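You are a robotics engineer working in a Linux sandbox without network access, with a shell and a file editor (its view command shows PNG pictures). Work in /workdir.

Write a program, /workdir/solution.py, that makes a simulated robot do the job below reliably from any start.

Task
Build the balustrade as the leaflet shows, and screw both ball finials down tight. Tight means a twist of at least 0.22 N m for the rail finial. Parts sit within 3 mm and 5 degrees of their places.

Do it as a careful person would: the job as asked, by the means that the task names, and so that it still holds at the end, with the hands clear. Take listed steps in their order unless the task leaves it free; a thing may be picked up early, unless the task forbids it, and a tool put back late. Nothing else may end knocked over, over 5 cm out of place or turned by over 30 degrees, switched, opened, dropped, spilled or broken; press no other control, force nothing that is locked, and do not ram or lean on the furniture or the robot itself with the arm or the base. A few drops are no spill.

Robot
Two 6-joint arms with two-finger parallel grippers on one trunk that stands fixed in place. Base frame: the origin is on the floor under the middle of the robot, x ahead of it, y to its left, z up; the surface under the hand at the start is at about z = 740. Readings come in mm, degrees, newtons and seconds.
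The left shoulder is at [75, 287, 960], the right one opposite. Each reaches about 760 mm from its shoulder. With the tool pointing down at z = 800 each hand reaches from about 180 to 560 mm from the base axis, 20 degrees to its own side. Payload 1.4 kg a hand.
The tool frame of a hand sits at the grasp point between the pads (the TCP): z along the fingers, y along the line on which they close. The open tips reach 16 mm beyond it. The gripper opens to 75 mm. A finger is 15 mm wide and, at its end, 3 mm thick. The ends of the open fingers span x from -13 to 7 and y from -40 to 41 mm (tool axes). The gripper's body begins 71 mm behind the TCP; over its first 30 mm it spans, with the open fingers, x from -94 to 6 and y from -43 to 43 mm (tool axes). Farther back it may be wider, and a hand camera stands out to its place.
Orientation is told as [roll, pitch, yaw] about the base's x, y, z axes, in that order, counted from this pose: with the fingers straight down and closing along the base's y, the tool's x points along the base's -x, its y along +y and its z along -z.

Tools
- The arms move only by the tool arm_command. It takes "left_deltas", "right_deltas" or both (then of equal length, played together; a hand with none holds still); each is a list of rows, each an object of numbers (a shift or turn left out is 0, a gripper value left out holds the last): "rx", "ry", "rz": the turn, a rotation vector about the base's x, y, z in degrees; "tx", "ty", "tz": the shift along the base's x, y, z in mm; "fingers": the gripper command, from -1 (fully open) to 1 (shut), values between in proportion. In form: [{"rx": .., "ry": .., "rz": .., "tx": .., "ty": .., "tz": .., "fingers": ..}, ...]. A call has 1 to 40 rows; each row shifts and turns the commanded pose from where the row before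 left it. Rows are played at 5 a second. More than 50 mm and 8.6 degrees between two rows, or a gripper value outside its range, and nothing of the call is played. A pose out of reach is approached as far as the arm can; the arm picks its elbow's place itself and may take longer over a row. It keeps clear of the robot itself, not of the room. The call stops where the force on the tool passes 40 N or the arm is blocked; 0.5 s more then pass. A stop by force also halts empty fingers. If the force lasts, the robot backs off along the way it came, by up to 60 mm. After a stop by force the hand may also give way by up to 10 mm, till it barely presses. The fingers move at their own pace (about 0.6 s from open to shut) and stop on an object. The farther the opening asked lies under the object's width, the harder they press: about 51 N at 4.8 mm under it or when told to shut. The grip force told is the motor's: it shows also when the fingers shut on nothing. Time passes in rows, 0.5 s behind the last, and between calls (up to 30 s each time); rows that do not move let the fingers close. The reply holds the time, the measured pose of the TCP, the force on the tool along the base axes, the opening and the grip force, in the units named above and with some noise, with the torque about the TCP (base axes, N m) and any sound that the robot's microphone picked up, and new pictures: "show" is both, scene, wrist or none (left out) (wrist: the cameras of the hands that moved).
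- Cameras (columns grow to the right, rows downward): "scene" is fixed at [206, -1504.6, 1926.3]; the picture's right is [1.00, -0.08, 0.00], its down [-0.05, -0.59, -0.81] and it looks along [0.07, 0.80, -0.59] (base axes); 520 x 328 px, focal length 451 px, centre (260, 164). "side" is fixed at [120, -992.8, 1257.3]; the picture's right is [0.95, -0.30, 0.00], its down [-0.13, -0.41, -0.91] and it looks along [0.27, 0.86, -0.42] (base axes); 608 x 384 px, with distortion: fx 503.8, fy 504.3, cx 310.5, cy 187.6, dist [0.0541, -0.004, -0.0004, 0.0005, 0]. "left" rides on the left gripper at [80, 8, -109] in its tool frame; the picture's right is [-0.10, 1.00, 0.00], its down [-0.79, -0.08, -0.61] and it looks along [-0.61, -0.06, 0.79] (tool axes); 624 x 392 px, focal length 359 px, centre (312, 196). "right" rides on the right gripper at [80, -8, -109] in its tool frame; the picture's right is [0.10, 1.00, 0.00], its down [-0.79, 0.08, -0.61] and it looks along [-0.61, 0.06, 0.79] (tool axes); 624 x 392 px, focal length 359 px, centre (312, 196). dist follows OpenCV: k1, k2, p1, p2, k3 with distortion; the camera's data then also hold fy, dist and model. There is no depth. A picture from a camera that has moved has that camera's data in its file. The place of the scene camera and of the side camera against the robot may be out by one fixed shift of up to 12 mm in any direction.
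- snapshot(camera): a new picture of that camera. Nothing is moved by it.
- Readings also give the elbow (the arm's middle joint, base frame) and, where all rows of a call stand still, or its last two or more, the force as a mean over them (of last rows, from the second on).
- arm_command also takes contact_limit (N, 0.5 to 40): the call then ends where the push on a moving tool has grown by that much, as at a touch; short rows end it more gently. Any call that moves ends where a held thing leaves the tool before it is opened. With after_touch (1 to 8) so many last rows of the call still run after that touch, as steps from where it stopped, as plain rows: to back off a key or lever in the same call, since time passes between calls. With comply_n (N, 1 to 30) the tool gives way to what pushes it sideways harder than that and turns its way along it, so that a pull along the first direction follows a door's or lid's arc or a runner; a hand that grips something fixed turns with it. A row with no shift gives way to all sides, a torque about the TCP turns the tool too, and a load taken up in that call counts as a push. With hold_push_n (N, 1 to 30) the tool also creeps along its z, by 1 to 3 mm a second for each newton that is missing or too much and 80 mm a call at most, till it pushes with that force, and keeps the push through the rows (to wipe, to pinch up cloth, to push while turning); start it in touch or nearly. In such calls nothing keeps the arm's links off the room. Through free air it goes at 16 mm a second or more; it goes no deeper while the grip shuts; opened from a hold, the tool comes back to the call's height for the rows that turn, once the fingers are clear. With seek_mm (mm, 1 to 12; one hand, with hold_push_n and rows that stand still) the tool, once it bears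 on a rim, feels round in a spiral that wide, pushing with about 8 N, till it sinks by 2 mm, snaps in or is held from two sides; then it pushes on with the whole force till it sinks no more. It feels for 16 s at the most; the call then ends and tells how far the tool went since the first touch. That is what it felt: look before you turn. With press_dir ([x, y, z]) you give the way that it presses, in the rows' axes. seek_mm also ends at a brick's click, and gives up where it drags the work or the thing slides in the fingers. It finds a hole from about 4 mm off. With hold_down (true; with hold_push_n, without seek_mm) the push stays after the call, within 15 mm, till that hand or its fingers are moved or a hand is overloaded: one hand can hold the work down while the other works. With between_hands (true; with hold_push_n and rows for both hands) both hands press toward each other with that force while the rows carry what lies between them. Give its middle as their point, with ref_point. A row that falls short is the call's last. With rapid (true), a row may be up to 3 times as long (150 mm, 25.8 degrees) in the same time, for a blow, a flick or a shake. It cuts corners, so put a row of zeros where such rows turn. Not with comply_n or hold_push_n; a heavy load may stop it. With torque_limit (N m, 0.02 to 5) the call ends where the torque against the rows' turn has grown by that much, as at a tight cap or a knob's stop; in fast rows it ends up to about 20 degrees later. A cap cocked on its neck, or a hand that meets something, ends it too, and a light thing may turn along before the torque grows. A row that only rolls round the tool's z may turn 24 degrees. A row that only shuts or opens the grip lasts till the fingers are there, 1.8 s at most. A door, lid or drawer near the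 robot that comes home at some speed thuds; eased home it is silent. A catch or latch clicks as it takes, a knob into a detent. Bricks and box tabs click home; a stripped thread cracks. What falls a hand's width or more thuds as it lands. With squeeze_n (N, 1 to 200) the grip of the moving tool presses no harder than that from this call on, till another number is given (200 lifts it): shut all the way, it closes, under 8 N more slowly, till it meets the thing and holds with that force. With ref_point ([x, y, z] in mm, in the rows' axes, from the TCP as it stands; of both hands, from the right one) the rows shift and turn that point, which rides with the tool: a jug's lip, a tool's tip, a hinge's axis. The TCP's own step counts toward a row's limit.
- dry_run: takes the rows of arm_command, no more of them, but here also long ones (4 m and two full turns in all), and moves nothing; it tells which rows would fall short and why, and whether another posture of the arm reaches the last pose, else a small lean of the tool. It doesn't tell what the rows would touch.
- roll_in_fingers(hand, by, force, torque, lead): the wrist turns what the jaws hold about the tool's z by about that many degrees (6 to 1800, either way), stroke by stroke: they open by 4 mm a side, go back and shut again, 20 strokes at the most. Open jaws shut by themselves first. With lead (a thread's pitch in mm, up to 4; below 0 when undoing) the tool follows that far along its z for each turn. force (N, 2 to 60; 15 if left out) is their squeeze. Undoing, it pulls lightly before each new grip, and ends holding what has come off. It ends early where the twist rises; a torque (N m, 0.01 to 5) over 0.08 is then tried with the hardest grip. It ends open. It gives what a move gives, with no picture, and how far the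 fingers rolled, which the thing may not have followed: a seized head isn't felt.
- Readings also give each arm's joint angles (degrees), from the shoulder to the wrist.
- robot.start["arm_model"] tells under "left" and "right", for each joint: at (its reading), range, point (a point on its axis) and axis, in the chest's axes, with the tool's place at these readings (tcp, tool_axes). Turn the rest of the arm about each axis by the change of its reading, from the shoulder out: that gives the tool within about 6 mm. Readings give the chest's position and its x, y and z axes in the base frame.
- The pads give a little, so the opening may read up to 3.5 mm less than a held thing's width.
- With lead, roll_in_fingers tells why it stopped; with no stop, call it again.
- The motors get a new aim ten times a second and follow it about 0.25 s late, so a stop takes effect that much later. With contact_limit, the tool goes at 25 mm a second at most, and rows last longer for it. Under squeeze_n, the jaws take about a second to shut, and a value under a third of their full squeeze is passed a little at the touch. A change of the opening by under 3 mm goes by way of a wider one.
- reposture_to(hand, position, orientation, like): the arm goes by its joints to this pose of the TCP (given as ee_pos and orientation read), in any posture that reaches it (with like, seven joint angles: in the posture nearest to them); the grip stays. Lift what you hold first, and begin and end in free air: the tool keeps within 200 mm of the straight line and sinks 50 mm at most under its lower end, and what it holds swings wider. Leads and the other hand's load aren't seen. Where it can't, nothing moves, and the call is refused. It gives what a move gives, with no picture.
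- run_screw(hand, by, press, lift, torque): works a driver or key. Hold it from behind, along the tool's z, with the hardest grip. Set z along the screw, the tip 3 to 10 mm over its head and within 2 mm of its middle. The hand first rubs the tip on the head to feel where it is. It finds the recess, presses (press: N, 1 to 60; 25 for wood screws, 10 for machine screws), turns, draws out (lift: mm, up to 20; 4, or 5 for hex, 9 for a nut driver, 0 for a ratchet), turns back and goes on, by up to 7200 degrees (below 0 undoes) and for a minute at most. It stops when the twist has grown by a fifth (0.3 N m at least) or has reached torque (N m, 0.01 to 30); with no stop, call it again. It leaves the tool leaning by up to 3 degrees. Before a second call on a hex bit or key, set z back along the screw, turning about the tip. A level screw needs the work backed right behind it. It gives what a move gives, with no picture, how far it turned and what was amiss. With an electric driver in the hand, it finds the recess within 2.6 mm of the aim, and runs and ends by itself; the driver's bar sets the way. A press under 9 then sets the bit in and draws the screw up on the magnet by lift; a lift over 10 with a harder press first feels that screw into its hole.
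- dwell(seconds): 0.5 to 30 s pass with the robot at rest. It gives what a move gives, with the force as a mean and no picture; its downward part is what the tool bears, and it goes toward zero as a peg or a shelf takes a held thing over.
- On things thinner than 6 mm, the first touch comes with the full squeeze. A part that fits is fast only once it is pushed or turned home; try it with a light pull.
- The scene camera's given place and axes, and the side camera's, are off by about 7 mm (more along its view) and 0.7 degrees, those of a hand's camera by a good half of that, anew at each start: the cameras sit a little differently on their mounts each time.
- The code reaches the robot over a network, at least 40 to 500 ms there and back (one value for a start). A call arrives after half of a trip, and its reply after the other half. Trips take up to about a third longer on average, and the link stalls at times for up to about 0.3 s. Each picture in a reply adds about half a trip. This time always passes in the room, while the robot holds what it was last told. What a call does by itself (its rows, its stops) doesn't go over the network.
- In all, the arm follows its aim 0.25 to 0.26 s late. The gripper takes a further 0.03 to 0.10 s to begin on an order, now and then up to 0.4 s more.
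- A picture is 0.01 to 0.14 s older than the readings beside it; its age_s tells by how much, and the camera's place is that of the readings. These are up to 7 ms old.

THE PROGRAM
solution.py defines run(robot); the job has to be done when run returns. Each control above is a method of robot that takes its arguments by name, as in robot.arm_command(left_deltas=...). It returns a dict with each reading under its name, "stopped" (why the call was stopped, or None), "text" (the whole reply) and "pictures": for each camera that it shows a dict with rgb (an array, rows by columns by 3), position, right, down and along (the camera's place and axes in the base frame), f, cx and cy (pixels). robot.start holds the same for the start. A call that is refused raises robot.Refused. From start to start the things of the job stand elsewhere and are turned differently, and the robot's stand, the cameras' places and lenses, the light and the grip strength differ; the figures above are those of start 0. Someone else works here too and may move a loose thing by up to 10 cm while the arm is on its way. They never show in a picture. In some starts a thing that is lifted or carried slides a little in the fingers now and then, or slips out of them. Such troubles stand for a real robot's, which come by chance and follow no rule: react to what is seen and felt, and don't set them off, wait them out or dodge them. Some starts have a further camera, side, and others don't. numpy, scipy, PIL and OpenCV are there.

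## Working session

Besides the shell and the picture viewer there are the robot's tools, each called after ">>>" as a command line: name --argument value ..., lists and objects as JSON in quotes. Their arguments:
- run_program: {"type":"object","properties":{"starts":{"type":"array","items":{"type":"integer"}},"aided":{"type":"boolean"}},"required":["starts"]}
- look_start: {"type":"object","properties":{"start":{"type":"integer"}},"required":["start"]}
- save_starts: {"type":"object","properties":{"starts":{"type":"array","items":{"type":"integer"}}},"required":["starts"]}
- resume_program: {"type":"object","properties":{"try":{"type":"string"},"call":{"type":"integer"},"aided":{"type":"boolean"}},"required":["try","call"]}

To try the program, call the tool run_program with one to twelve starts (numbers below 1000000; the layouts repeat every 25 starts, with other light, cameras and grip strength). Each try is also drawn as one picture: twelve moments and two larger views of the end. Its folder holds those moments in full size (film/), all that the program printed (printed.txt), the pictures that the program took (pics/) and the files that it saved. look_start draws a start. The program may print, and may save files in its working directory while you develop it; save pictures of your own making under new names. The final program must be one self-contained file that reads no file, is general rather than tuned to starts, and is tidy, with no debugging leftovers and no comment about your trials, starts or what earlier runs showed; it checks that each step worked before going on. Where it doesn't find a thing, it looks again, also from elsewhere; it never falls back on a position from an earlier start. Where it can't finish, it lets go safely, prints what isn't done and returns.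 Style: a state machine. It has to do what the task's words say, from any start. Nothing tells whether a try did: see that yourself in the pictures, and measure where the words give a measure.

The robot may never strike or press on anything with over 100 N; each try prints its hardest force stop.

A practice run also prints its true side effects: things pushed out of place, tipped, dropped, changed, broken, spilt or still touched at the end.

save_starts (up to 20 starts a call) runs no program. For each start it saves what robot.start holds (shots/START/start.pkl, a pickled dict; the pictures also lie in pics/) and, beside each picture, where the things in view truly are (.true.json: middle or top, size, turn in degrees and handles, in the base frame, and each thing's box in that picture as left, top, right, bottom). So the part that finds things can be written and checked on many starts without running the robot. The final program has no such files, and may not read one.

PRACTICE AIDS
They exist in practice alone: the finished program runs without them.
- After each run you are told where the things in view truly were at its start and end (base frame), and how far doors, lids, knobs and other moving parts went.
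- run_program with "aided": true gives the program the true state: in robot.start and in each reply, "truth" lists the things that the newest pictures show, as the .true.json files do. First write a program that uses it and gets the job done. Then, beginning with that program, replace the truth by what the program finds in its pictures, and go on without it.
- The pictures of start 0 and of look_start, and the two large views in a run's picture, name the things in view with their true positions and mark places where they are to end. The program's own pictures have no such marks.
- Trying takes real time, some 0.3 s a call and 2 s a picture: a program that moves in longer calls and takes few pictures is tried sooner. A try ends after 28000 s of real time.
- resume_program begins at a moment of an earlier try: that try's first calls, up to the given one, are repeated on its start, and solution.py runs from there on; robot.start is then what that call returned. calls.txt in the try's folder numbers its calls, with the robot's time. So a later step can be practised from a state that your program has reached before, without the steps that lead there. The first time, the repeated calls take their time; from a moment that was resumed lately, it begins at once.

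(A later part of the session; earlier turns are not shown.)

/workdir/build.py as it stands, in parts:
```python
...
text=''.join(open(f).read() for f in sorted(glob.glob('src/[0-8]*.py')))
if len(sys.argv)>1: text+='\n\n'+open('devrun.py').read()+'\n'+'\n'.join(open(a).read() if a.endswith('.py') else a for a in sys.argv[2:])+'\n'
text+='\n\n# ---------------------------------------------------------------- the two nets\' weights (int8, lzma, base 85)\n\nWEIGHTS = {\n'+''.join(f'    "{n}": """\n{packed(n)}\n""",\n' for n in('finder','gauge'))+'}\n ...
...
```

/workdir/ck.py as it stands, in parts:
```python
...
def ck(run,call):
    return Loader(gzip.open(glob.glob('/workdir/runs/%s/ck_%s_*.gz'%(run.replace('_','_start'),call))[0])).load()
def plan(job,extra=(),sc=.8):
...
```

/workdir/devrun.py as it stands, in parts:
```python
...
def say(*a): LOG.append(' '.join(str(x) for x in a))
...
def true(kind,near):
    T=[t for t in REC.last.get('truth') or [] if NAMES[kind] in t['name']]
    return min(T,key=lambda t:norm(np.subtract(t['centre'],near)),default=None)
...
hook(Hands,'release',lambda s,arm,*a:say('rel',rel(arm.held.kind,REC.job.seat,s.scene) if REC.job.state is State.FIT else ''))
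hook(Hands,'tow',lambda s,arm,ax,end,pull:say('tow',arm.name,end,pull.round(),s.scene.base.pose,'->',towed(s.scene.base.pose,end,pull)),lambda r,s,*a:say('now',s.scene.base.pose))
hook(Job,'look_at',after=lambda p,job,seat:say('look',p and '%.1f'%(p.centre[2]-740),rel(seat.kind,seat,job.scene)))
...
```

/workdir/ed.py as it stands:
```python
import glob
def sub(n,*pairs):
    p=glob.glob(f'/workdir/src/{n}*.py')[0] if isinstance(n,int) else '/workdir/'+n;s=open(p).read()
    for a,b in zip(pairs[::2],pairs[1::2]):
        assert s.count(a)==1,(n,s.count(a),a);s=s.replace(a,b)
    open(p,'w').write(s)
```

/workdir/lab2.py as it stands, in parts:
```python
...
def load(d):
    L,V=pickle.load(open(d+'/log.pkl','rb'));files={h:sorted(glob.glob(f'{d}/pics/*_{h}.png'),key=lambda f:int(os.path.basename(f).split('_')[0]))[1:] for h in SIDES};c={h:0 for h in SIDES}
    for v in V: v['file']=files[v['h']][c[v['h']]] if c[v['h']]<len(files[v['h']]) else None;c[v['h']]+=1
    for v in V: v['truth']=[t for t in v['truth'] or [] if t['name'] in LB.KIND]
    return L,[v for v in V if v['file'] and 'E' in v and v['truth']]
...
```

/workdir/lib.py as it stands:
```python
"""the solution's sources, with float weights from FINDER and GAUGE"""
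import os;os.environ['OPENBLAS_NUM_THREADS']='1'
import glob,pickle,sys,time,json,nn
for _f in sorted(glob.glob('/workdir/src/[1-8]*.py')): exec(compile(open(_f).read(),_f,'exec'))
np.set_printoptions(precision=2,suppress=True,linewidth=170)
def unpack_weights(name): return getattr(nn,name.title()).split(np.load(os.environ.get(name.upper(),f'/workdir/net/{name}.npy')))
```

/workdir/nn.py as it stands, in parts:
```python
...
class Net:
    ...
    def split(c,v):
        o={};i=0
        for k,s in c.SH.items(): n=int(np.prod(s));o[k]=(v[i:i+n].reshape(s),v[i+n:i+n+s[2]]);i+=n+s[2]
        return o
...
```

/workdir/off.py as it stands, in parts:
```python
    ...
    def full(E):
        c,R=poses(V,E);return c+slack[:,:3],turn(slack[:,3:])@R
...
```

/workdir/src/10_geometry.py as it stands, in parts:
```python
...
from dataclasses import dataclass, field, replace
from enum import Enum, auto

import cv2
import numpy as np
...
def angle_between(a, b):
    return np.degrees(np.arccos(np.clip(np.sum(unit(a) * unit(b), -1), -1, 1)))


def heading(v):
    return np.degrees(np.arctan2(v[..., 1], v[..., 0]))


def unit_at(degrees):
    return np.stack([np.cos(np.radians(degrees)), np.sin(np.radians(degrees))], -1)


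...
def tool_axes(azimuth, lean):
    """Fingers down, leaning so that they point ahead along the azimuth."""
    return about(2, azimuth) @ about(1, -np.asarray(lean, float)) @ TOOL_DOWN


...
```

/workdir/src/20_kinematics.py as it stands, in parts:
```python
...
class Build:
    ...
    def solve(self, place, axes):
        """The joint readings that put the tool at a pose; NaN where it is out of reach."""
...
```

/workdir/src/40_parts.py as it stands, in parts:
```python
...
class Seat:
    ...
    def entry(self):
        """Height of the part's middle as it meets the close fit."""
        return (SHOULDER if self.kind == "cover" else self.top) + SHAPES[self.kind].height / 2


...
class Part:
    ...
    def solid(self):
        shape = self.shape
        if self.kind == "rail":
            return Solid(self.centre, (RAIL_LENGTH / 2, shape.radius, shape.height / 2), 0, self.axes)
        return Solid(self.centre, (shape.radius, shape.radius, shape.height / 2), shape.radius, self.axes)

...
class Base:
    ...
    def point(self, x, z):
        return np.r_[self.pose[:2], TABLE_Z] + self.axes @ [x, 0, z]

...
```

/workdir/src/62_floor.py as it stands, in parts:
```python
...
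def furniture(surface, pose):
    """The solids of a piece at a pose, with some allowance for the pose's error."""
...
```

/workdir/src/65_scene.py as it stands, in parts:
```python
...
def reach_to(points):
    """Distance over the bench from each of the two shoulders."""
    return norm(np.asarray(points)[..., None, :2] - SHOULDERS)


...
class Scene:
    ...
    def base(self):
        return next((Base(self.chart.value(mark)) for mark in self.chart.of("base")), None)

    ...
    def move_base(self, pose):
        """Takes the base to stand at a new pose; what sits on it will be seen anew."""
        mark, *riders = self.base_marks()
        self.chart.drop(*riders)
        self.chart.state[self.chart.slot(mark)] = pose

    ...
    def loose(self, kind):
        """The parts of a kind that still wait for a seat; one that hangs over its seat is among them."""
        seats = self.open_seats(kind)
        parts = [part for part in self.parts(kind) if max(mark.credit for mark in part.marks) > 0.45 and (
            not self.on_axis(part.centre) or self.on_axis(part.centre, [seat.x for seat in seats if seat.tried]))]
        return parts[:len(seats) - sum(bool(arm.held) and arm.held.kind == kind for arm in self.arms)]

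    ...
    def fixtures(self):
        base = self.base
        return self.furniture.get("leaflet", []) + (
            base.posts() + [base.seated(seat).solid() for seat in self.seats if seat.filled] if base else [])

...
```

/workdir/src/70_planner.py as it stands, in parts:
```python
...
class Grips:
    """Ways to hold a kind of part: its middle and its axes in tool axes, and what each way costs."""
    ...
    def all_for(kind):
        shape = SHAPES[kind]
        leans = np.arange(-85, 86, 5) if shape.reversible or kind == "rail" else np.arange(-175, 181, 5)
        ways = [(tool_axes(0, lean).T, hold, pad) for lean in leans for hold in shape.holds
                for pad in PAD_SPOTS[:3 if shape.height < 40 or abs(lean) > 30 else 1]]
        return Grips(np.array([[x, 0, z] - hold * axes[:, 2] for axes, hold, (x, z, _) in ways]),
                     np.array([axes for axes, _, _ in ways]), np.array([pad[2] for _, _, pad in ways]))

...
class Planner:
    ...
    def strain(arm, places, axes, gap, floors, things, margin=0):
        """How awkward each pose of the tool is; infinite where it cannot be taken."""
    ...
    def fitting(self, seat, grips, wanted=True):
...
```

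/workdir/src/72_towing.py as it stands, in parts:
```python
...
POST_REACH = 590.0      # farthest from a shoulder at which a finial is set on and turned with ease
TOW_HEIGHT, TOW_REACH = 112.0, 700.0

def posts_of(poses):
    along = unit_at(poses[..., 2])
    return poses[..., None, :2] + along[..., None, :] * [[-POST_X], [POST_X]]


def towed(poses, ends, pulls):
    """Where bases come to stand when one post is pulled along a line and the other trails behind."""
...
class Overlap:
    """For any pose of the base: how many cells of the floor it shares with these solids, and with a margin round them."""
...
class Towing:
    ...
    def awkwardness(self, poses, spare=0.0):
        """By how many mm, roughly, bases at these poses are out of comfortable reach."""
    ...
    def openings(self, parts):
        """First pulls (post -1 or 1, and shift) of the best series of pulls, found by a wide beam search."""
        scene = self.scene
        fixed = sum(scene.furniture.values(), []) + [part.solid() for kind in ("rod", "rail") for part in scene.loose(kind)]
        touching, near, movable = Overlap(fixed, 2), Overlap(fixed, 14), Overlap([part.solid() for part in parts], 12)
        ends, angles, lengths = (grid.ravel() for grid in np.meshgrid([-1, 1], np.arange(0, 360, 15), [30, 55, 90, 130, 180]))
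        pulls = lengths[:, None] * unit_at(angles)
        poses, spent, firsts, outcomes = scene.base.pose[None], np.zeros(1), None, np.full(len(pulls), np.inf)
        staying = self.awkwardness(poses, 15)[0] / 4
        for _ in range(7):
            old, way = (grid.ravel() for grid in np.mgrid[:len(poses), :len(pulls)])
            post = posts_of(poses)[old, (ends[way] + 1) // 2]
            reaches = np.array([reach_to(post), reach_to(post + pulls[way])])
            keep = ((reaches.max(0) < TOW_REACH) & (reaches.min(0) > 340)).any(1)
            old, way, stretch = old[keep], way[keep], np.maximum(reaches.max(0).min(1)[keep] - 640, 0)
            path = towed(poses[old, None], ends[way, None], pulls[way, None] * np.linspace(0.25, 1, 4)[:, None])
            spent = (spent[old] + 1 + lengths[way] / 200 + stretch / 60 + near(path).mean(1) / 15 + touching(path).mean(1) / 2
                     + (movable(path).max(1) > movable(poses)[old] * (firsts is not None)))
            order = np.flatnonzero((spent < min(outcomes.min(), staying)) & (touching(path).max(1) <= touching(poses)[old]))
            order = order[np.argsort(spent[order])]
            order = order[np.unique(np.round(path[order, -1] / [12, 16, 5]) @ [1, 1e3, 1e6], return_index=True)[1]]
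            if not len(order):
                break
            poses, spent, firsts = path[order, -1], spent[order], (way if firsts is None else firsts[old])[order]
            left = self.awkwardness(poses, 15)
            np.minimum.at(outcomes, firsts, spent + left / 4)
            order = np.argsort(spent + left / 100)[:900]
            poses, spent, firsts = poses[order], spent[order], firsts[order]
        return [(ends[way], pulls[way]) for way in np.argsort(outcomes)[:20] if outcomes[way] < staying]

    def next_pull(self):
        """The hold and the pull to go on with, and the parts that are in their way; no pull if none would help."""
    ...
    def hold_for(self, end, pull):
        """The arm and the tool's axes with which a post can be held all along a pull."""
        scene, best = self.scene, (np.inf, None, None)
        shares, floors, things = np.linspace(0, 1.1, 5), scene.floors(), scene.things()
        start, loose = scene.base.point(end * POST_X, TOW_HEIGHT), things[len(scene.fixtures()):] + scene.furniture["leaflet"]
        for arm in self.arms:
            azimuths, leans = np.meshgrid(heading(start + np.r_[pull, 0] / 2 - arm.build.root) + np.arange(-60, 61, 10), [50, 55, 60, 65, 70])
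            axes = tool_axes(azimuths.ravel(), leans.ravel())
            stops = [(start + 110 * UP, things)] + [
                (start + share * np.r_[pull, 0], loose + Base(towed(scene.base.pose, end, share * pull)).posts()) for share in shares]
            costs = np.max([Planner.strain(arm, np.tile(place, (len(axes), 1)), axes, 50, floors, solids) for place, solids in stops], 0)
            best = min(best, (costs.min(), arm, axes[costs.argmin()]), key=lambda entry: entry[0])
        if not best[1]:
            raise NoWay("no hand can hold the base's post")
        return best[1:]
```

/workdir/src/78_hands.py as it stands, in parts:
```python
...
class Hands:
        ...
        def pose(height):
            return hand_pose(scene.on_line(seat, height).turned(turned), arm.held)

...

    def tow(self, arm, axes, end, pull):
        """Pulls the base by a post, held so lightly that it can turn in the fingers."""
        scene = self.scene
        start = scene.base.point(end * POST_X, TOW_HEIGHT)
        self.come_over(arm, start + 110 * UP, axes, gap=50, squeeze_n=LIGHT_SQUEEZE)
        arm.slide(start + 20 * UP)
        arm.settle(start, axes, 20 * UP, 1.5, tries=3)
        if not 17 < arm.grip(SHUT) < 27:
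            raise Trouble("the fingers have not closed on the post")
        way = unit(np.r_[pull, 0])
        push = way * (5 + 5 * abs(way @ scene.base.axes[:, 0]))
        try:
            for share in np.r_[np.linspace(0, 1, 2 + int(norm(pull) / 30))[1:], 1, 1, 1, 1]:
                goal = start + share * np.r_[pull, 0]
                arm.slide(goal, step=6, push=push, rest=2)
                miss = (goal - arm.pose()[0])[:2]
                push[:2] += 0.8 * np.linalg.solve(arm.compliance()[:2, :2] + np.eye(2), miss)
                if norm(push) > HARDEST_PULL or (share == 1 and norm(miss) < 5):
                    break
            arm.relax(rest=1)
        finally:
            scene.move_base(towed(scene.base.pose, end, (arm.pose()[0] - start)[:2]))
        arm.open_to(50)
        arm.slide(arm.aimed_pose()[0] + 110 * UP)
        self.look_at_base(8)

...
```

```bash
cd /workdir && cat > t8.py <<'E'
from ck import *
job=ck('021_183',42);S=job.scene
print(S.base.pose, reach_to(posts_of(S.base.pose)), job.towing.awkwardness(S.base.pose[None]))
cv2.imwrite('v/t.png',plan(job,sc=1.0))
parts=[p for k in ROUND_KINDS for p in S.loose(k)]
print(job.towing.openings(parts)[:5])
E
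python3 t8.py; cat runs/021_start183/dev.txt | cut -c1-260 | head -20
```

```text
[665.21  35.09 -24.68] [[535.68 625.85]
 [785.64 772.46]] [332.78]
[(np.int64(-1), array([-21.21,  21.21])), (np.int64(-1), array([-47.63,  27.5 ])), (np.int64(-1), array([-28.98,  -7.76])), (np.int64(-1), array([-53.13,  14.24])), (np.int64(-1), array([-38.89,  38.89]))]
144/57 PLACE_BASE tow right -1 [-26.  15.] [665.7  34.4 -24.6] -> [639.1  48.2 -25.2] F [-9.  5.] [-1.  3.  1.] F [-9.  5.] [-0.  2.  1.] now [642.7  46.1 -24.7]
180/76 PLACE_BASE tow right -1 [-64.  64.] [643.   45.9 -24.5] -> [573.2  97.7 -30.6] F [-7.  7.] [-14.  18.   2.] F [-6.  5.] [2. 3. 2.] F [-6.  4.] [10. -8.  2.] F [-7.  5.] [ 18. -17.   1.] F [-9.  6.] [ 17. -16.   1.] F [-11.   8.] [-15.  13.   1.] F [-9. 
235/100 PLACE_BASE tow left 1 [ -90. -156.] [561.2 110.2 -32.6] -> [534.    4.5 -70.1] F [-3. -5.] [ 4.  3. -1.] F [-3. -5.] [ 2. -1. -1.] F [-3. -5.] [ 3.  1. -0.] F [-4. -5.] [-1. -2. -1.] F [-4. -4.] [-2.  1. -1.] F [-4. -5.] [-2.  3. -2.] F [-3. -5.] [ 1. 
252/109 PICK rod L60 [621. 311. 834.] t0 REST Trouble: the left arm was held up: stopped in row 10 (left hand): the arm was blocked (hand on something outside); the commanded pose is now the measured one.
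282/122 PICK cover L50 [388. 521. 749.] t0 REST Trouble: the fingers do not get round the cover.
311/133 PICK rod L60 [622. 311. 834.] t0 REST Trouble: the fingers do not get round the rod.
342/149 PICK cover L50 [387. 521. 749.] t0 REST Trouble: the fingers do not get round the cover.
374/161 PICK rod L60 [622. 311. 834.] t0 REST Trouble: the fingers do not get round the rod.
404/177 PICK cover L50 [388. 522. 749.] t0 REST e [-0.4  2.6  0. ] gap 48.2
421/184 SET_DOWN load [ 2.5 -0.1 10.5] e [-0.5 -0.7 -0.7] seen [0] rel 
449/194 PICK cover R55 [ 381. -220.  764.] t0  e [-0.1  0.5 -0. ] gap 48.0
472/206 FIT x125 drop15 load [ 1.6  0.1 10.6] e [-1.  -0.7  0.4] seen [0] entry true [1.7 1.6] z183 t0 rel true [ 0.5 -1.1] z59 t1
475/208 CHECK look 48.9 true [ 0.5 -1.1] z49 t0 Step 2: the cover is in place.
506/219 PICK rod L55 [623. 311. 834.] t0 REST Trouble: the fingers have not closed on the rod.
536/234 PICK rod L55 [623. 311. 834.] t0 REST Trouble: the fingers have not closed on the rod.
564/247 PICK rod L55 [623. 311. 834.] t0 REST Trouble: the fingers do not get round the rod.
576/253 CHOOSE Trouble: something is in the left arm's way.
581/256 CHOOSE Trouble: something is in the left arm's way.
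586/259 CHOOSE Trouble: something is in the left arm's way.
590/262 CHOOSE Trouble: something is in the left arm's way.
```

View /workdir/v/t.png

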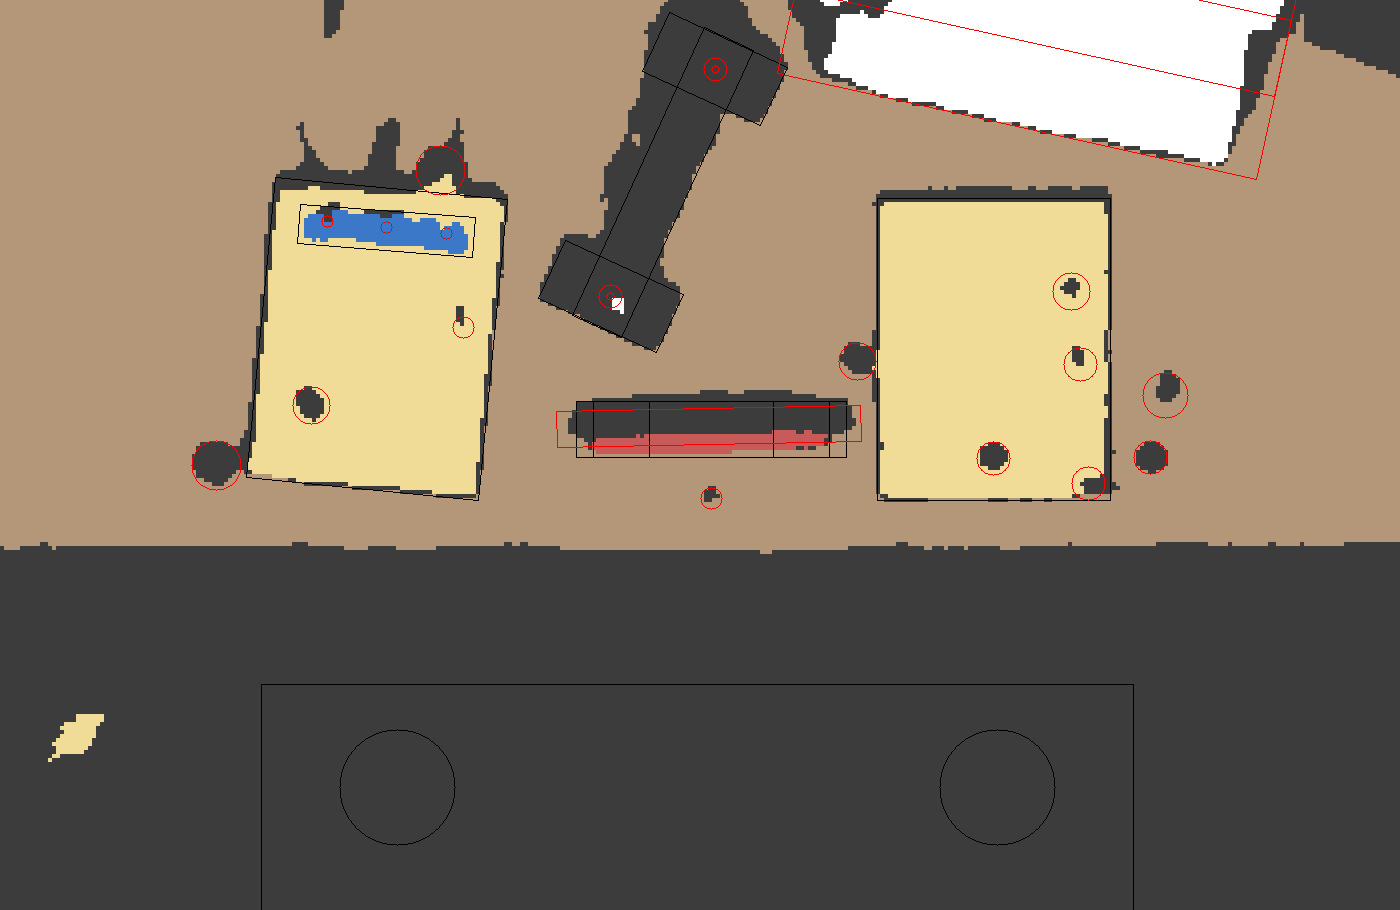

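```bash
cd /workdir && cat > t8.py <<'E'
from ck import *
import lib
job=ck('021_183',42);S=job.scene;T=job.towing
parts=[p for k in ROUND_KINDS for p in S.loose(k)]
p0=S.base.pose.copy()
for R in (700,720,740):
    lib.TOW_REACH=R;S.move_base(p0);print('R',R)
    for i in range(8):
        if T.awkwardness(S.base.pose[None])[0]<=0: print('ok');break
        t=time.time();pull,bl=T.next_pull()
        if not pull: print('none');break
        arm,ax,end,v=pull;q=towed(S.base.pose,end,v);print(arm.name,end,v,q,T.awkwardness(q[None]),reach_to(posts_of(q)).min(1),len(bl),'%.0fs'%(time.time()-t));S.move_base(q)
E
python3 t8.py
```

```text
R 700
right -1 [-21.21  21.21] [641.86  51.87 -26.94] [299.82] [507.91 753.54] 0 2s
right -1 [-28.98   7.76] [614.17  62.26 -25.6 ] [259.44] [478.15 727.93] 0 2s
none
R 720
right -1 [-55.   0.] [614.16  44.7  -19.92] [269.84] [485.69 734.77] 0 2s
right -1 [  -0. -130.] [619.95 -22.25   9.42] [288.03] [506.8 745.5] 0 2s
right -1 [ 86.93 -23.29] [701.42 -24.36  19.46] [389.27] [573.48 810.2 ] 0 2s
left -1 [ 65.   112.58] [773.31  38.53  -3.69] [540.99] [640.81 880.32] 0 2s
left -1 [-112.58   65.  ] [657.18  80.96 -14.18] [308.56] [511.92 760.52] 0 2s
left -1 [-45.   -77.94] [615.62  43.18   4.38] [259.85] [506.65 723.8 ] 0 2s
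left -1 [  33.65 -125.57] [628.54 -22.46  33.77] [264.8] [509.09 718.46] 0 2s
left -1 [25.98 15.  ] [653.94  -6.59  34.25] [297.42] [538.94 736.2 ] 0 3s
R 740
right -1 [-38.89  38.89] [622.46  66.28 -28.63] [268.05] [484.96 733.5 ] 0 2s
right -1 [ 21.21 -21.21] [645.74  49.03 -26.58] [305.23] [512.52 756.61] 0 3s
right -1 [-21.21  21.21] [622.46  66.28 -28.63] [268.05] [484.96 733.5 ] 0 2s
right -1 [ 21.21 -21.21] [645.74  49.03 -26.58] [305.23] [512.52 756.61] 0 2s
right -1 [-21.21  21.21] [622.46  66.28 -28.63] [268.05] [484.96 733.5 ] 0 2s
right -1 [ 21.21 -21.21] [645.74  49.03 -26.58] [305.23] [512.52 756.61] 0 3s
right -1 [-21.21  21.21] [622.46  66.28 -28.63] [268.05] [484.96 733.5 ] 0 2s
right -1 [ 21.21 -21.21] [645.74  49.03 -26.58] [305.23] [512.52 756.61] 0 3s
```

```bash
cd /workdir && cat src/20_kinematics.py | head -80; cat > t8.py <<'E'
from ck import *
job=ck('021_183',42);S=job.scene;arm=job.arms[0]
for h in (112,140):
  for d in (660,680,700,710,720,730,740,750):
    p=np.r_[SHOULDERS[0]+d*unit_at(-22.),740+h];leans=np.arange(50,96,5);ax=tool_axes(np.full(len(leans),-22.),leans)
    j=arm.build.solve(np.tile(p,(len(leans),1)),ax)
    print(h,d,j[:,2].round(0),Planner.strain(arm,np.tile(p,(len(leans),1)),ax,50,[TABLE],[]).round(1))
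E
python3 t8.py
```

```text
# ---------------------------------------------------------------- the arms' build

SIDES = {"left": 1, "right": -1}
JOINT_AXES = (2, 1, 1, 1, 0, 2)
LINKS = np.array([[20, 0, 0], [0, 0, 264], [245, 0, 60], [0, 0, -74], [0, 0, 0], [-44, 0, -166.3]])
JOINT_LOW = np.array([-148.0, -88, -58, -178, -88, -118])
JOINT_HIGH = np.array([148.0, 118, 85, -2, 88, 118])
# Degrees by which a joint trails its command, against its motion and one-sidedly: unloaded, and per N m of load.
FRICTION = np.array([[0.42, 0.35, 0.15, 0.74, 0.82, 0.87], [0, 0.12, 0.16, 0.47, 0.95, 0]])
SAG = np.array([[0, 0.09, -0.08, -0.06, 0.03, 0], [0, -0.02, -0.02, 0.09, -0.42, 0]])
LASH = np.array([-0.15, -0.05, -0.03, -0.06, -0.16, -0.2])
STIFFNESS = np.array([1.4, 1.4, 1.4, 0.175, 0.175, 0.175])  # N m per degree
CAMERA_AXES = Rotation.from_matrix([[-0.0974, -0.787, -0.6093], [0.9953, -0.0772, -0.0595],
                                    [-0.0002, -0.6121, 0.7908]]).as_matrix()
CAMERA_PLACE = np.array([80.0, 7.9, -109.9])
FULL_GAP = 75.0
TRUEST_POSE = np.array([0.0, 30, -7, -23, 0, 0])            # where the tool's place is read without error

# Balls (x, y, z, radius) that fill a hand, in tool axes; a finger's y counts from its inner face.
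FINGER_BALLS = np.array(
    [[x, thick / 2, z, max(thick / 2, 2.5)]
     for z, back, thick, count in [(13.5, -2, 3, 2), (8, -7, 4, 3), (1, -13, 5, 3), (-7, -17, 6, 3), (-16, -22, 8, 3),
                                   (-28, -30, 13, 3), (-42, -46, 19, 3), (-58, -94, 24, 5)]
     for x in np.linspace(back + max(thick / 2, 2.5), 7.5 - max(thick / 2, 2.5), count)])
PALM_BALLS = np.array(
    [[x, y, -78, 12] for x in (-84, -64, -44, -24, -4) for y in (-33, -11, 11, 33)]
    + [[-44, 0, z, 31] for z in (-105, -135, -165)] + [[-78, 0, -98, 20]]
    + [[x, x / 11, -123, 8] for x in (-5, 10, 25, 40, 55)] + [[87, 8, -121, 21]], float)
# The robot's shelf, trunk and shoulders, with the allowance that its own guard keeps round them.
ROBOT_BODY = [Solid(np.array([-20.0, 0, 822.5]), (183, 41.5, 436), 20, about(0, 90)), cylinder([-120, 0, 1300], 45, 800),
              cylinder([60, 300, 945], 58, 200), cylinder([60, -300, 945], 58, 200)]


class Build:
    """One arm's kinematics, with the errors of its joint readings, its camera's mount and its stand."""

    # joint offsets, camera shift and turn, stand shift and turn, joint flex per N m, offsets that pass with the posture
    USUAL = np.r_[0, 0.05, 0.1, 0, 0, 0.5, np.zeros(10), -0.9, 0, 0, 0.04, 0.08, 0.37, 0.62, np.zeros(7)]
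    SPREAD = np.r_[0.45, 0.35, 0.3, 2.7, 1.6, 2, 3, 2.2, 4, 0.3, 0.3, 0.3, 0.8, 0.8, 0.6, 0.15, 0.3, 1e-3,
                   1e-3, 0.01, 0.02, 0.08, 0.08, 1e-3, 0.09, 0.08, 0.08, 0.13, 0.13, 0.15]

    def __init__(self, side, errors=USUAL):
        self.side, self.errors, self.offsets = side, errors, errors[:6]
        mirror = np.diag([1.0, side, 1.0])
        self.camera_place = mirror @ CAMERA_PLACE + errors[6:9]
        self.camera_axes = mirror @ CAMERA_AXES @ np.diag([side, 1.0, 1.0]) @ turn(errors[9:12])
        self.root, self.root_axes = np.array([60.0, 300.0 * side, 960.0]), np.eye(3)
        ideal = self.chain(TRUEST_POSE)[0][6]
        self.root_axes = turn(errors[15:18])
        self.root = self.root + ideal - self.tool(TRUEST_POSE)[0] + errors[12:15]
        self.offsets = errors[:6] + errors[24:]

    def chain(self, angles):
        """Places and axes of the six joints and of the tool, for true joint angles."""
        place, axes = np.broadcast_to(self.root, angles.shape[:-1] + (3,)), self.root_axes
        places, frames = [place], []
        for j in range(6):
            axes = axes @ about(JOINT_AXES[j], angles[..., j])
            place = place + axes @ LINKS[j]
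            places.append(place)
            frames.append(axes)
        return places, frames + [axes @ TOOL_DOWN]

    def burden(self, joints):
        """The torque (N m) that the arm's own weight puts on each joint."""
        places, frames = self.chain(joints)
        weights = [((places[1] + places[2]) / 2, 1.47), ((places[2] + places[3]) / 2, 0.98),
                   ((places[3] + places[4]) / 2, 0.47), (places[4] - 20 * frames[4][..., 2], 0.4),
                   (places[6] + frames[6] @ [-44, 0, -100], 0.7)]
        torque = np.zeros(joints.shape)
        for j in range(1, 5):
            lever = sum(mass * (place - places[j]) for place, mass in weights[j - 1:])
            axis = frames[j][..., JOINT_AXES[j]]
            torque[..., j] = 9.81e-3 * (lever[..., 0] * axis[..., 1] - lever[..., 1] * axis[..., 0])
        return torque

    def misreading(self, joints, way=0.0):
        """True minus read joint angles: a fixed offset, bending under the arm's weight, and backlash."""
        return self.offsets + self.errors[18:24] * self.burden(joints) + LASH * way

112 660 [-47. -34. -25. -18. -12.  -8.  -5.  -3.  -3.  -3.] [1.6 0.5 0.5 0.5 0.4 0.4 0.4 0.5 inf inf]
112 680 [ nan -49. -36. -28. -21. -17. -13. -11. -10. -11.] [inf 1.8 0.7 0.5 0.5 0.5 0.5 0.5 inf inf]
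112 700 [ nan  nan -52. -40. -32. -26. -22. -20. -19. -19.] [inf inf 2.6 0.9 0.5 0.5 0.5 0.5 inf inf]
112 710 [ nan  nan -68. -48. -38. -32. -28. -25. -24. -24.] [inf inf inf 1.7 0.8 0.5 0.5 0.5 inf inf]
112 720 [ nan  nan  nan -59. -46. -38. -33. -30. -29. -29.] [inf inf inf inf 1.5 0.8 0.5 0.5 inf inf]
112 730 [ nan  nan  nan  nan -56. -46. -40. -36. -35. -35.] [inf inf inf inf inf 1.5 0.9 0.7 inf inf]
112 740 [ nan  nan  nan  nan  nan -56. -48. -43. -41. -42.] [inf inf inf inf inf inf 1.7 1.3 inf inf]
112 750 [ nan  nan  nan  nan  nan  nan -59. -52. -50. -50.] [inf inf inf inf inf inf inf 2.6 inf inf]
140 660 [-52. -37. -27. -19. -13.  -9.  -5.  -3.  -1.  -1.] [2.5 0.7 0.5 0.5 0.5 0.4 0.4 0.5 0.5 0.5]
140 680 [ nan -53. -39. -29. -22. -17. -13. -10.  -9.  -9.] [inf 3.  0.8 0.5 0.5 0.5 0.5 0.5 0.5 0.5]
140 700 [ nan  nan -56. -42. -33. -27. -22. -19. -18. -17.] [inf inf inf 1.1 0.5 0.5 0.5 0.5 0.5 0.5]
140 710 [ nan  nan  nan -50. -40. -32. -27. -24. -22. -22.] [inf inf inf 2.1 0.9 0.5 0.5 0.5 0.5 0.5]
140 720 [ nan  nan  nan -64. -47. -39. -33. -29. -27. -27.] [inf inf inf inf 1.6 0.8 0.5 0.5 0.5 0.5]
140 730 [ nan  nan  nan  nan -58. -46. -39. -35. -33. -32.] [inf inf inf inf inf 1.5 0.9 0.6 0.5 0.5]
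140 740 [ nan  nan  nan  nan  nan -56. -47. -42. -39. -39.] [inf inf inf inf inf inf 1.6 1.1 0.9 0.8]
140 750 [ nan  nan  nan  nan  nan  nan -58. -51. -47. -46.] [inf inf inf inf inf inf inf 2.1 1.6 1.5]
```

```bash
cd /workdir && cat > t8.py <<'E'
import glob,re,numpy as np
for f in sorted(glob.glob('runs/0[12]*/dev.txt')):
    for l in open(f):
        if ' tow ' in l and ' F ' in l:
            v=[np.array(x.split(),float) for x in re.findall(r'\[([^\]]*)\]',l)];pull=v[0];w=pull/np.hypot(*pull);c=abs(w@[np.cos(np.radians(v[1][2])),np.sin(np.radians(v[1][2]))])
            r=v[3:len(v)-('now' in l)];print(f[5:17],'c%.1f L%d'%(c,np.hypot(*pull)),' '.join('%.0f/%.0f'%(a@w,b[:2]@w) for a,b in zip(r[::2],r[1::2])),'err',(v[-1]-v[2]).round() if 'now' in l else l[-60:-1])
E
python3 t8.py | tail -42
```

```text
016_start108 c0.9 L30 4/-23 7/-22 err [ 18. -20.   2.]
016_start108 c1.0 L29 6/-12 6/-25 8/-25 err [ 21. -18.   1.]
016_start108 c1.0 L29 6/-15 6/-28 9/-27 err [ 25. -22.   2.]
016_start110 c0.6 L54 5/-11 6/-9 8/-8 err [ 11. -13.   3.]
016_start110 c0.5 L90 5/-2 5/0 6/0 6/0 7/1 err [10. -9.  2.]
016_start116 c0.8 L90 5/-14 7/-3 7/-11 8/1 8/1 err [ 4.  0. -2.]
016_start116 c0.2 L130 6/-1 6/-1 6/0 6/1 6/0 6/0 err [ 1. -0. -2.]
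016_start121 c0.8 L179 6/-19 6/-16 8/9 7/-8 8/-11 9/4 8/-20 10/-19 err [ 24. -13.   4.]
016_start121 c1.0 L30 4/-10 6/-22 8/-16 err [ 23. -13.   1.]
016_start121 c0.4 L130 6/-1 6/-1 6/-1 6/1 6/4 6/5 err [-1. -5.  2.]
016_start121 c0.4 L54 5/-1 5/1 6/3 err [ 2. -6.  0.]
017_start127 c0.2 L30 6/0 6/1 7/1 err [-1. -4.  0.]
017_start131 c0.2 L55 6/4 6/2 5/2 5/2 5/2 5/2 err [ 4.  4. -0.]
017_start134 c1.0 L90 10/3 10/2 9/1 9/-1 err [ 4.  0. -2.]
017_start143 c0.4 L90 7/6 6/2 6/3 5/1 err [ 5. -3.  2.]
017_start145 c0.3 L30 6/-3 7/-2 err [ 2. -3. -1.]
019_start158 c0.6 L54 8/2 9/-4 err [ 5. -4.  1.]
019_start158 c1.0 L30 10/0 9/-1 10/-1 10/-1 10/-0 err [-3. -8. -0.]
019_start158 c1.0 L30 10/-3 10/-7 10/-7 12/-6 12/-5 13/-5 err [ 10. -12.  -1.]
019_start158 c1.0 L30 10/-5 10/-8 11/-8 12/-7 13/-6 13/14 err [-6.  2. -0.]
019_start158 c0.0 L55 6/0 6/-1 err [-2.  6.  1.]
019_start158 c0.5 L54 7/0 7/-5 8/-4 8/-4 8/-2 err [-6.  4.  1.]
019_start158 c0.4 L54 7/1 7/-0 7/1 7/1 7/1 7/0 err [  6. -12.   0.]
019_start160 c0.7 L54 8/-1 9/-6 9/-6 10/-5 11/-5 11/-5 err [ 9. -9.  2.]
019_start160 c0.5 L90 7/1 7/2 6/2 7/2 6/3 6/3 5/3 5/3 err [  4. -11.   0.]
019_start162 c0.5 L90 8/3 7/4 7/4 6/5 6/5 5/5 5/4 5/4 err [ 6. -5.  0.]
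019_start166 c0.8 L90 9/4 9/3 9/-5 9/5 9/5 err [ 1. -1. -2.]
019_start166 c0.1 L55 6/-1 6/-3 err [-0. -3. -2.]
019_start166 c0.0 L55 6/-1 5/1 err [ 1.  1. -1.]
019_start171 c0.8 L179 10/6 8/1 8/-1 8/-3 8/-4 9/8 8/-16 10/-15 err [-554. -202.   29.]
019_start171 c0.3 L179 7/5 6/5 6/3 6/1 6/-4 6/-4 6/-4 err [1. 5. 4.]
019_start174 c0.8 L130 9/2 9/2 8/2 8/1 8/1 7/2 7/2 7/2 7/2 err [  4. -13.   3.]
021_start177 c0.3 L30 6/-0 6/0 7/2 7/2 7/2 7/2 err [-1. -4. -0.]
021_start179 c0.5 L130 7/4 8/5 7/4 6/3 6/1 6/3 6/3 5/3 5/3 err [ 9.  5. -2.]
021_start181 c0.2 L55 6/4 6/2 5/2 5/2 5/3 err [ 4.  2. -1.]
021_start183 c1.0 L30 10/2 10/1 err [ 4. -2.  0.]
021_start183 c0.9 L90 10/23 8/1 7/-13 8/-25 11/-23 13/20 11/18 10/18 err [-12.  12.  -2.]
021_start183 c0.0 L180 6/-5 6/-0 6/-2 6/2 5/0 6/-2 6/-6 7/-6 7/-4 8/-4 7/-4 err [-5. 11.  2.]
021_start184 c1.0 L90 10/7 9/6 9/5 8/-3 err [ 8.  1. -2.]
021_start186 c0.3 L130 7/2 6/1 6/2 6/1 6/-4 err [ 1.  1. -3.]
021_start196 c0.8 L179 8/19 8/-6 8/-5 8/-5 9/-5 9/-7 10/-15 err [-554. -202.   30.]
021_start196 c0.3 L179 7/6 6/5 6/1 6/0 6/-1 6/-1 6/-2 err [1. 2. 3.]
```

```bash
cd /workdir && python3 - <<'E'
import sys;sys.path.insert(0,'/workdir')
from ed import sub
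sub(72,"TOW_HEIGHT, TOW_REACH = 112.0, 700.0","TOW_HEIGHTS, TOW_REACH = (112.0, 140.0), 735.0",
"""            post = posts_of(poses)[old, (ends[way] + 1) // 2]
""","""            post, other = (posts_of(poses)[old, (1 + side * ends[way]) // 2] for side in (1, -1))
""",
"""            keep = ((reaches.max(0) < TOW_REACH) & (reaches.min(0) > 340)).any(1)
""","""            under_forearm = angle_between(SHOULDERS - post[:, None], (other - post)[:, None]) < 25
            keep = ((reaches.max(0) < TOW_REACH - 40 * under_forearm) & (reaches.min(0) > 340)).any(1)
""",
'''        """The arm and the tool's axes with which a post can be held all along a pull."""
        scene, best = self.scene, (np.inf, None, None)
        shares, floors, things = np.linspace(0, 1.1, 5), scene.floors(), scene.things()
        start, loose = scene.base.point(end * POST_X, TOW_HEIGHT), things[len(scene.fixtures()):] + scene.furniture["leaflet"]
        for arm in self.arms:
            azimuths, leans = np.meshgrid(heading(start + np.r_[pull, 0] / 2 - arm.build.root) + np.arange(-60, 61, 10), [50, 55, 60, 65, 70])
            axes = tool_axes(azimuths.ravel(), leans.ravel())
''','''        """The arm, and the tool's place and axes, with which a post can be held all along a pull."""
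        scene, best = self.scene, (np.inf, None)
        shares, floors, things = np.linspace(0, 1.1, 5), scene.floors(), scene.things()
        loose = things[len(scene.fixtures()):] + scene.furniture["leaflet"]
        for arm, height in product(self.arms, TOW_HEIGHTS):
            start = scene.base.point(end * POST_X, height)
            azimuths = heading(start + np.r_[pull, 0] / 2 - arm.build.root) + np.arange(-60, 61, 10)
            axes = tool_axes(azimuths[:, None], np.arange(50, 86, 5)).reshape(-1, 3, 3)
''',
"best = min(best, (costs.min(), arm, axes[costs.argmin()]), key=lambda entry: entry[0])",
"best = min(best, (costs.min() + height / 30, arm, start, axes[costs.argmin()]), key=lambda entry: entry[0])")
sub(10,"from enum import Enum, auto\n","from enum import Enum, auto\nfrom itertools import product\n")
sub(78,"def tow(self, arm, axes, end, pull):","def tow(self, arm, start, axes, end, pull):",
"""        start = scene.base.point(end * POST_X, TOW_HEIGHT)
""","","way * (5 + 5 * abs(way @ scene.base.axes[:, 0]))","way * (5 + 4 * (way @ scene.base.axes[:, 0]) ** 2)")
sub('devrun.py',"lambda s,arm,ax,end,pull:say('tow',arm.name,","lambda s,arm,st,ax,end,pull:say('tow',arm.name,'h%d L%d'%(st[2]-740,angle_between(ax[:,2],-UP)),")
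E
cat > t8.py <<'E'
from ck import *
import lib
for a in sys.argv[1:]:
    job=ck(*a.split(':'));S=job.scene;T=job.towing;print(a)
    for i in range(8):
        if T.awkwardness(S.base.pose[None])[0]<=0: print('ok');break
        t=time.time();pull,bl=T.next_pull()
        if not pull: print('none');break
        arm,st,ax,end,v=pull;q=towed(S.base.pose,end,v);print(arm.name,st[2]-740,angle_between(ax[:,2],-UP).round(),end,v,q,T.awkwardness(q[None]),reach_to(posts_of(q)).min(1),len(bl),'%.0fs'%(time.time()-t));S.move_base(q)
E
python3 t8.py 021_183:42
```

```text
021_183:42
right 112.0 70.0 -1 [-21.21  21.21] [641.86  51.87 -26.94] [299.82] [507.91 753.54] 0 2s
right 112.0 65.0 -1 [-28.98   7.76] [614.17  62.26 -25.6 ] [259.44] [478.15 727.93] 0 2s
right 112.0 85.0 1 [ -33.65 -125.57] [617.09 -18.21 -52.46] [201.24] [528.48 659.08] 0 2s
right 112.0 65.0 1 [-180.    0.] [514.77   7.67 -90.69] [90.31] [486.01 488.69] 1 3s
none
```

```bash
cd /workdir && cat > t9.py <<'E'
from ck import *
job=ck('021_183',42);S=job.scene;T=job.towing
ys=np.arange(-90,91,15);
fixed = sum(S.furniture.values(), []) + [part.solid() for kind in ("rod", "rail") for part in S.loose(kind)]
O=Overlap(fixed,2)
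for x in (480,500,520,540,560):
  for y in (-40,0,40):
    P=np.array([[x,y,a] for a in ys],float);print(x,y,' '.join('%4d%s'%(a,'*' if o>0 else ' ') for a,o in zip(T.awkwardness(P,15),O(P))))
print(ys)
E
python3 t9.py; tail -n2 net/g7.log net/f5.log
```

```text
480 -40    0*   10*    0*    0*    0*   11*   28*   39*   21*    0*    0*    0*    0*
480 0   10*    0*    0*    0*    4*   28*   47*   28*    4*    0*    0*    0*   10*
480 40   10*    0*    0*    0*   21*   39*   28*   11*    0*    0*    0*    0*   10*
500 -40   10*   75*   10*    0*    7*   30*   46*  132*   39*   10*    0*    0*   10*
500 0   86*   10*    0*    0*   22*   46*  150*   46*   22*    0*    0*    0*   86*
500 40   75*    0*    0*   10*   39*  132*   46*   30*    7*    0*    0*   10*   75*
520 -40   84*   84*   84*   10*   36*   48*  149*  159*  141*   28*    0*   10*   84*
520 0   94    94*   10*   12*   40*  159*  177*  159*   40*   12*    0*   10*   94 
520 40   84*   10*    0*   28*  141*  159*  149*   58*   36*   10*   10*   84*   84*
540 -40   92*   92*   92*  111*  138*  160*  176*  186*  168*   46*   14*   92*   92*
540 0  103   103*  103*   41*  162*  185*  203*  185*  162*   31*   10*  103*  103 
540 40   92*   92*   24*   46*  168*  186*  176*  160*  138*  111*   92*   92*   92*
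560 -40  101*  101*  109*  139*  166*  187*  203*  212*  195*  166*   43*  102*  101*
560 0  111   111   130*  161*  189*  212*  229*  212*  189*  161*  130*  111   111 
560 40  101*  102*  135*  166*  195*  212*  203*  187*  166*  139*  109*  101*  101*
[-90 -75 -60 -45 -30 -15   0  15  30  45  60  75  90]
==> net/g7.log <==
114440 items 249888 weights
7 min step 3789 ce 0.2596 hit 0.9287 off 0.0799 scale 0.0566 axis 0.2107

==> net/f5.log <==
3 min step 1023 ce 0.2069 off 0.2485 scale 0.1698 hit 0.8640
7 min step 1769 ce 0.2037 off 0.2451 scale 0.1667 hit 0.8697
```

```bash
cd /workdir && cat > t9.py <<'E'
from ck import *
job=ck('021_183',42);S=job.scene;T=job.towing
fixed = sum(S.furniture.values(), []) + [part.solid() for kind in ("rod", "rail") for part in S.loose(kind)]
O=Overlap(fixed,2)
P=np.array(np.meshgrid(np.arange(480,580,4.),np.arange(-80,81,8.),np.arange(-90,90,3.))).reshape(3,-1).T
o=O(P)
for lim in (0,3,10,20,40):
    Q=P[o<=lim];a0=T.awkwardness(Q);a1=T.awkwardness(Q,15);i=np.argsort(a0+a1)[:4]
    print(lim,len(Q),(a0==0).sum(),(a1==0).sum(),[(Q[k].tolist(),int(a0[k]),int(a1[k])) for k in i])
# true feasibility of the rail by the planner
seat=[s for s in S.seats if s.kind=='rail'][0];G=Grips.all_for('rail')
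for p in ([515,7,-90],[520,0,-80],[530,5,-75],[534,4,-70],[540,0,-70],[540,0,70]):
    S.move_base(np.array(p,float));st=job.planner.fitting(seat,G);print(p,O(np.array([p],float)),T.awkwardness(np.array([p],float)),st.costs.min(1))
E
python3 t9.py
```

```text
0 1047 0 0 [([508.0, 32.0, -87.0], 81, 81), ([512.0, 32.0, -90.0], 82, 82), ([512.0, 32.0, -87.0], 82, 82), ([520.0, 40.0, 87.0], 84, 84)]
3 1250 0 0 [([508.0, 40.0, -87.0], 78, 78), ([512.0, 40.0, -90.0], 80, 80), ([512.0, 40.0, -87.0], 80, 80), ([508.0, 32.0, -87.0], 81, 81)]
10 1506 0 0 [([504.0, 40.0, -87.0], 77, 77), ([508.0, 40.0, -87.0], 78, 78), ([504.0, 32.0, -87.0], 79, 79), ([512.0, 40.0, -87.0], 80, 80)]
20 1809 11 0 [([500.0, 40.0, -84.0], 0, 10), ([504.0, 40.0, -84.0], 0, 10), ([508.0, 40.0, -84.0], 0, 10), ([508.0, 40.0, -81.0], 0, 10)]
40 2565 80 7 [([500.0, 48.0, -81.0], 0, 0), ([496.0, 48.0, -81.0], 0, 0), ([496.0, 32.0, -81.0], 0, 0), ([504.0, 40.0, -78.0], 0, 0)]
[515, 7, -90] [0.] [90.59] [inf inf]
[520, 0, -80] [25.] [94.59] [inf inf]
[530, 5, -75] [43.] [97.45] [inf inf]
[534, 4, -70] [59.] [99.42] [inf inf]
[540, 0, -70] [45.] [103.02] [inf inf]
[540, 0, 70] [49.] [103.02] [inf inf]
```

```bash
cd /workdir && python3 - <<'E'
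import json,glob
d=json.load(open(glob.glob('shots/8/pics/*side.true.json')[0] if glob.glob('shots/8/pics/*side.true.json') else glob.glob('shots/8/pics/*scene.true.json')[0]))
for t in (d if isinstance(d,list) else d.get('things',d)): print(t)
E
grep -n "rest" label.py | head
```

```text
{'name': 'balustrade base', 'centre': [665.0, 35.0, 844.0], 'size': [316.0, 130.0, 209.0], 'yaw': -25.0, 'tilt': 0, 'foot_top_z': [740.0, 949.0], 'box': [200, 115, 335, 231]}
{'name': 'post foot cover', 'centre': [675.0, 257.0, 757.0], 'size': [50.0, 50.0, 18.0], 'yaw': 104.0, 'tilt': 20, 'foot_top_z': [737.0, 777.0], 'box': [215, 230, 241, 249]}
{'name': 'post foot cover', 'centre': [382.0, 481.0, 749.0], 'size': [50.0, 50.0, 18.0], 'yaw': -136.0, 'tilt': 0, 'foot_top_z': [740.0, 758.0], 'box': [357, 317, 395, 349]}
{'name': 'plain baluster', 'centre': [626.0, 371.0, 837.0], 'size': [12.0, 12.0, 164.0], 'yaw': -95.0, 'tilt': 0, 'foot_top_z': [755.0, 919.0], 'box': [222, 175, 234, 259]}
{'name': 'plain baluster', 'centre': [620.0, 311.0, 837.0], 'size': [12.0, 12.0, 164.0], 'yaw': -95.0, 'tilt': 0, 'foot_top_z': [755.0, 919.0], 'box': [238, 165, 249, 244]}
{'name': 'plain baluster', 'centre': [614.0, 251.0, 837.0], 'size': [12.0, 12.0, 164.0], 'yaw': -95.0, 'tilt': 0, 'foot_top_z': [755.0, 919.0], 'box': [252, 157, 262, 230]}
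{'name': 'baluster sleeve', 'centre': [520.0, 234.0, 778.0], 'size': [23.0, 23.0, 46.0], 'yaw': 59.0, 'tilt': 0, 'foot_top_z': [755.0, 801.0], 'box': [302, 216, 315, 243]}
{'name': 'baluster cup', 'centre': [442.0, 386.0, 770.0], 'size': [38.0, 38.0, 30.0], 'yaw': -149.0, 'tilt': 0, 'foot_top_z': [755.0, 785.0], 'box': [327, 264, 352, 293]}
{'name': 'baluster sleeve', 'centre': [349.0, -14.0, 763.0], 'size': [23.0, 23.0, 46.0], 'yaw': 160.0, 'tilt': 0, 'foot_top_z': [740.0, 786.0], 'box': [394, 189, 405, 211]}
{'name': 'baluster bead', 'centre': [487.0, -160.0, 756.0], 'size': [39.0, 39.0, 33.0], 'yaw': 15.0, 'tilt': 0, 'foot_top_z': [740.0, 773.0], 'box': [341, 174, 355, 188]}
{'name': 'baluster bead', 'centre': [556.0, -373.0, 771.0], 'size': [39.0, 39.0, 33.0], 'yaw': -49.0, 'tilt': 0, 'foot_top_z': [755.0, 788.0], 'box': [327, 150, 340, 162]}
{'name': 'slim urn', 'centre': [452.0, -467.0, 771.0], 'size': [46.0, 46.0, 62.0], 'yaw': -7.0, 'tilt': 0, 'foot_top_z': [740.0, 802.0], 'box': [361, 141, 374, 160]}
{'name': 'top rail', 'centre': [422.0, -11.0, 771.0], 'size': [304.0, 36.0, 18.0], 'yaw': -89.0, 'tilt': 0, 'foot_top_z': [762.0, 780.0], 'box': [356, 174, 378, 223]}
{'name': 'finial collar', 'centre': [390.0, -452.0, 746.0], 'size': [35.0, 35.0, 12.0], 'yaw': -13.0, 'tilt': 0, 'foot_top_z': [740.0, 752.0], 'box': [380, 157, 391, 161]}
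{'name': 'finial collar', 'centre': [390.0, -295.0, 761.0], 'size': [35.0, 35.0, 12.0], 'yaw': -90.0, 'tilt': 0, 'foot_top_z': [755.0, 767.0], 'box': [378, 165, 391, 171]}
{'name': 'rail finial', 'centre': [364.0, -390.0, 778.0], 'size': [36.0, 35.0, 46.0], 'yaw': -84.0, 'tilt': 0, 'foot_top_z': [755.0, 801.0], 'box': [388, 148, 400, 163]}
2:CL='other table board rest holder leaflet base beam shaft cover sleeve cup bead urn collar finial tip stud shoulder hole eye'.split();CI={k:i for i,k in enumerate(CL)}
42:    for k,half,z,g in(('left',(149,114,7.5),747.5,1.5),('right',(149,114,7.5),747.5,1.5),('rest',(25,120,7.5),747.5,3),('holder',(18,85,12),767,1)):
44:        if k=='rest':
```

```bash
cd /workdir && python3 - <<'E'
import sys;sys.path.insert(0,'/workdir')
from ed import sub
sub(72,"""        staying = self.awkwardness(poses, 15)[0] / 4
""","""        staying, grazing = self.price(poses)[0], max(touching(poses)[0], GRAZING)
""",
"(touching(path).max(1) <= touching(poses)[old]))","(touching(path).max(1) <= grazing))",
"""            left = self.awkwardness(poses, 15)
            np.minimum.at(outcomes, firsts, spent + left / 4)
            order = np.argsort(spent + left / 100)[:900]
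""","""            left = self.price(poses)
            np.minimum.at(outcomes, firsts, spent + left)
            order = np.argsort(spent + left / 25)[:900]
""",
"""    def openings(self, parts):
""","""    def price(self, poses):
        \"\"\"What it costs to leave the base at these poses, in the measure in which a pull costs about 2.\"\"\"
        awkwardness = self.awkwardness(poses, 15)
        return awkwardness / 4 + 50 * (awkwardness > 35)

    def openings(self, parts):
""",
"TOW_HEIGHTS, TOW_REACH = (112.0, 140.0), 735.0\n","TOW_HEIGHTS, TOW_REACH = (112.0, 140.0), 735.0\nGRAZING = 45            # cells of the floor by which the base may enter the allowance round the furniture\n")
E
python3 t8.py 021_183:42 021_184:$(ls runs/021_start184/ck_* | sed 's/.*ck_//;s/_.*//' | sort -n | head -1) 021_196:$(ls runs/021_start196/ck_* | sed 's/.*ck_//;s/_.*//' | sort -n | head -1) 021_179:$(ls runs/021_start179/ck_* | sed 's/.*ck_//;s/_.*//' | sort -n | head -1)
```

```text
021_183:42
right 112.0 70.0 -1 [-21.21  21.21] [641.86  51.87 -26.94] [299.82] [507.91 753.54] 0 2s
right 112.0 65.0 -1 [-25.98  15.  ] [615.53  66.2  -27.29] [258.78] [478.2  727.41] 0 2s
right 112.0 85.0 1 [ -33.65 -125.57] [619.17 -15.79 -53.81] [202.62] [530.82 658.99] 0 2s
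left 112.0 65.0 -1 [ 7.76 28.98] [617.58   6.96 -58.97] [198.28] [527.02 653.34] 0 3s
right 112.0 70.0 1 [-86.93 -23.29] [572.04  -0.58 -79.37] [116.58] [520.29 563.46] 0 3s
right 112.0 65.0 1 [-21.21  21.21] [559.62  21.96 -83.45] [105.89] [509.17 550.62] 0 3s
left 112.0 65.0 -1 [-55.   0.] [530.69  27.83 -71.18] [0.] [457.04 552.29] 0 3s
ok
021_184:42
left 112.0 60.0 -1 [-91.92  91.92] [465.63 -51.12 -15.95] [0.] [402.11 567.9 ] 0 1s
ok
021_196:42
left 112.0 65.0 -1 [-63.64  63.64] [632.95 140.92 -21.88] [246.31] [470.6  718.99] 0 2s
right 112.0 65.0 -1 [-47.63  27.5 ] [583.98 165.19 -23.48] [165.29] [418.06 664.77] 0 2s
left 112.0 65.0 1 [-127.28 -127.28] [516.27 100.33 -63.86] [0.] [410.61 586.93] 0 2s
ok
021_179:42
right 112.0 65.0 -1 [-27.5   47.63] [534.23  78.09   1.32] [47.97] [415.36 637.97] 0 2s
left 112.0 65.0 1 [-33.65 125.57] [518.17 142.58  30.78] [0.] [414.8  573.22] 0 1s
ok
```

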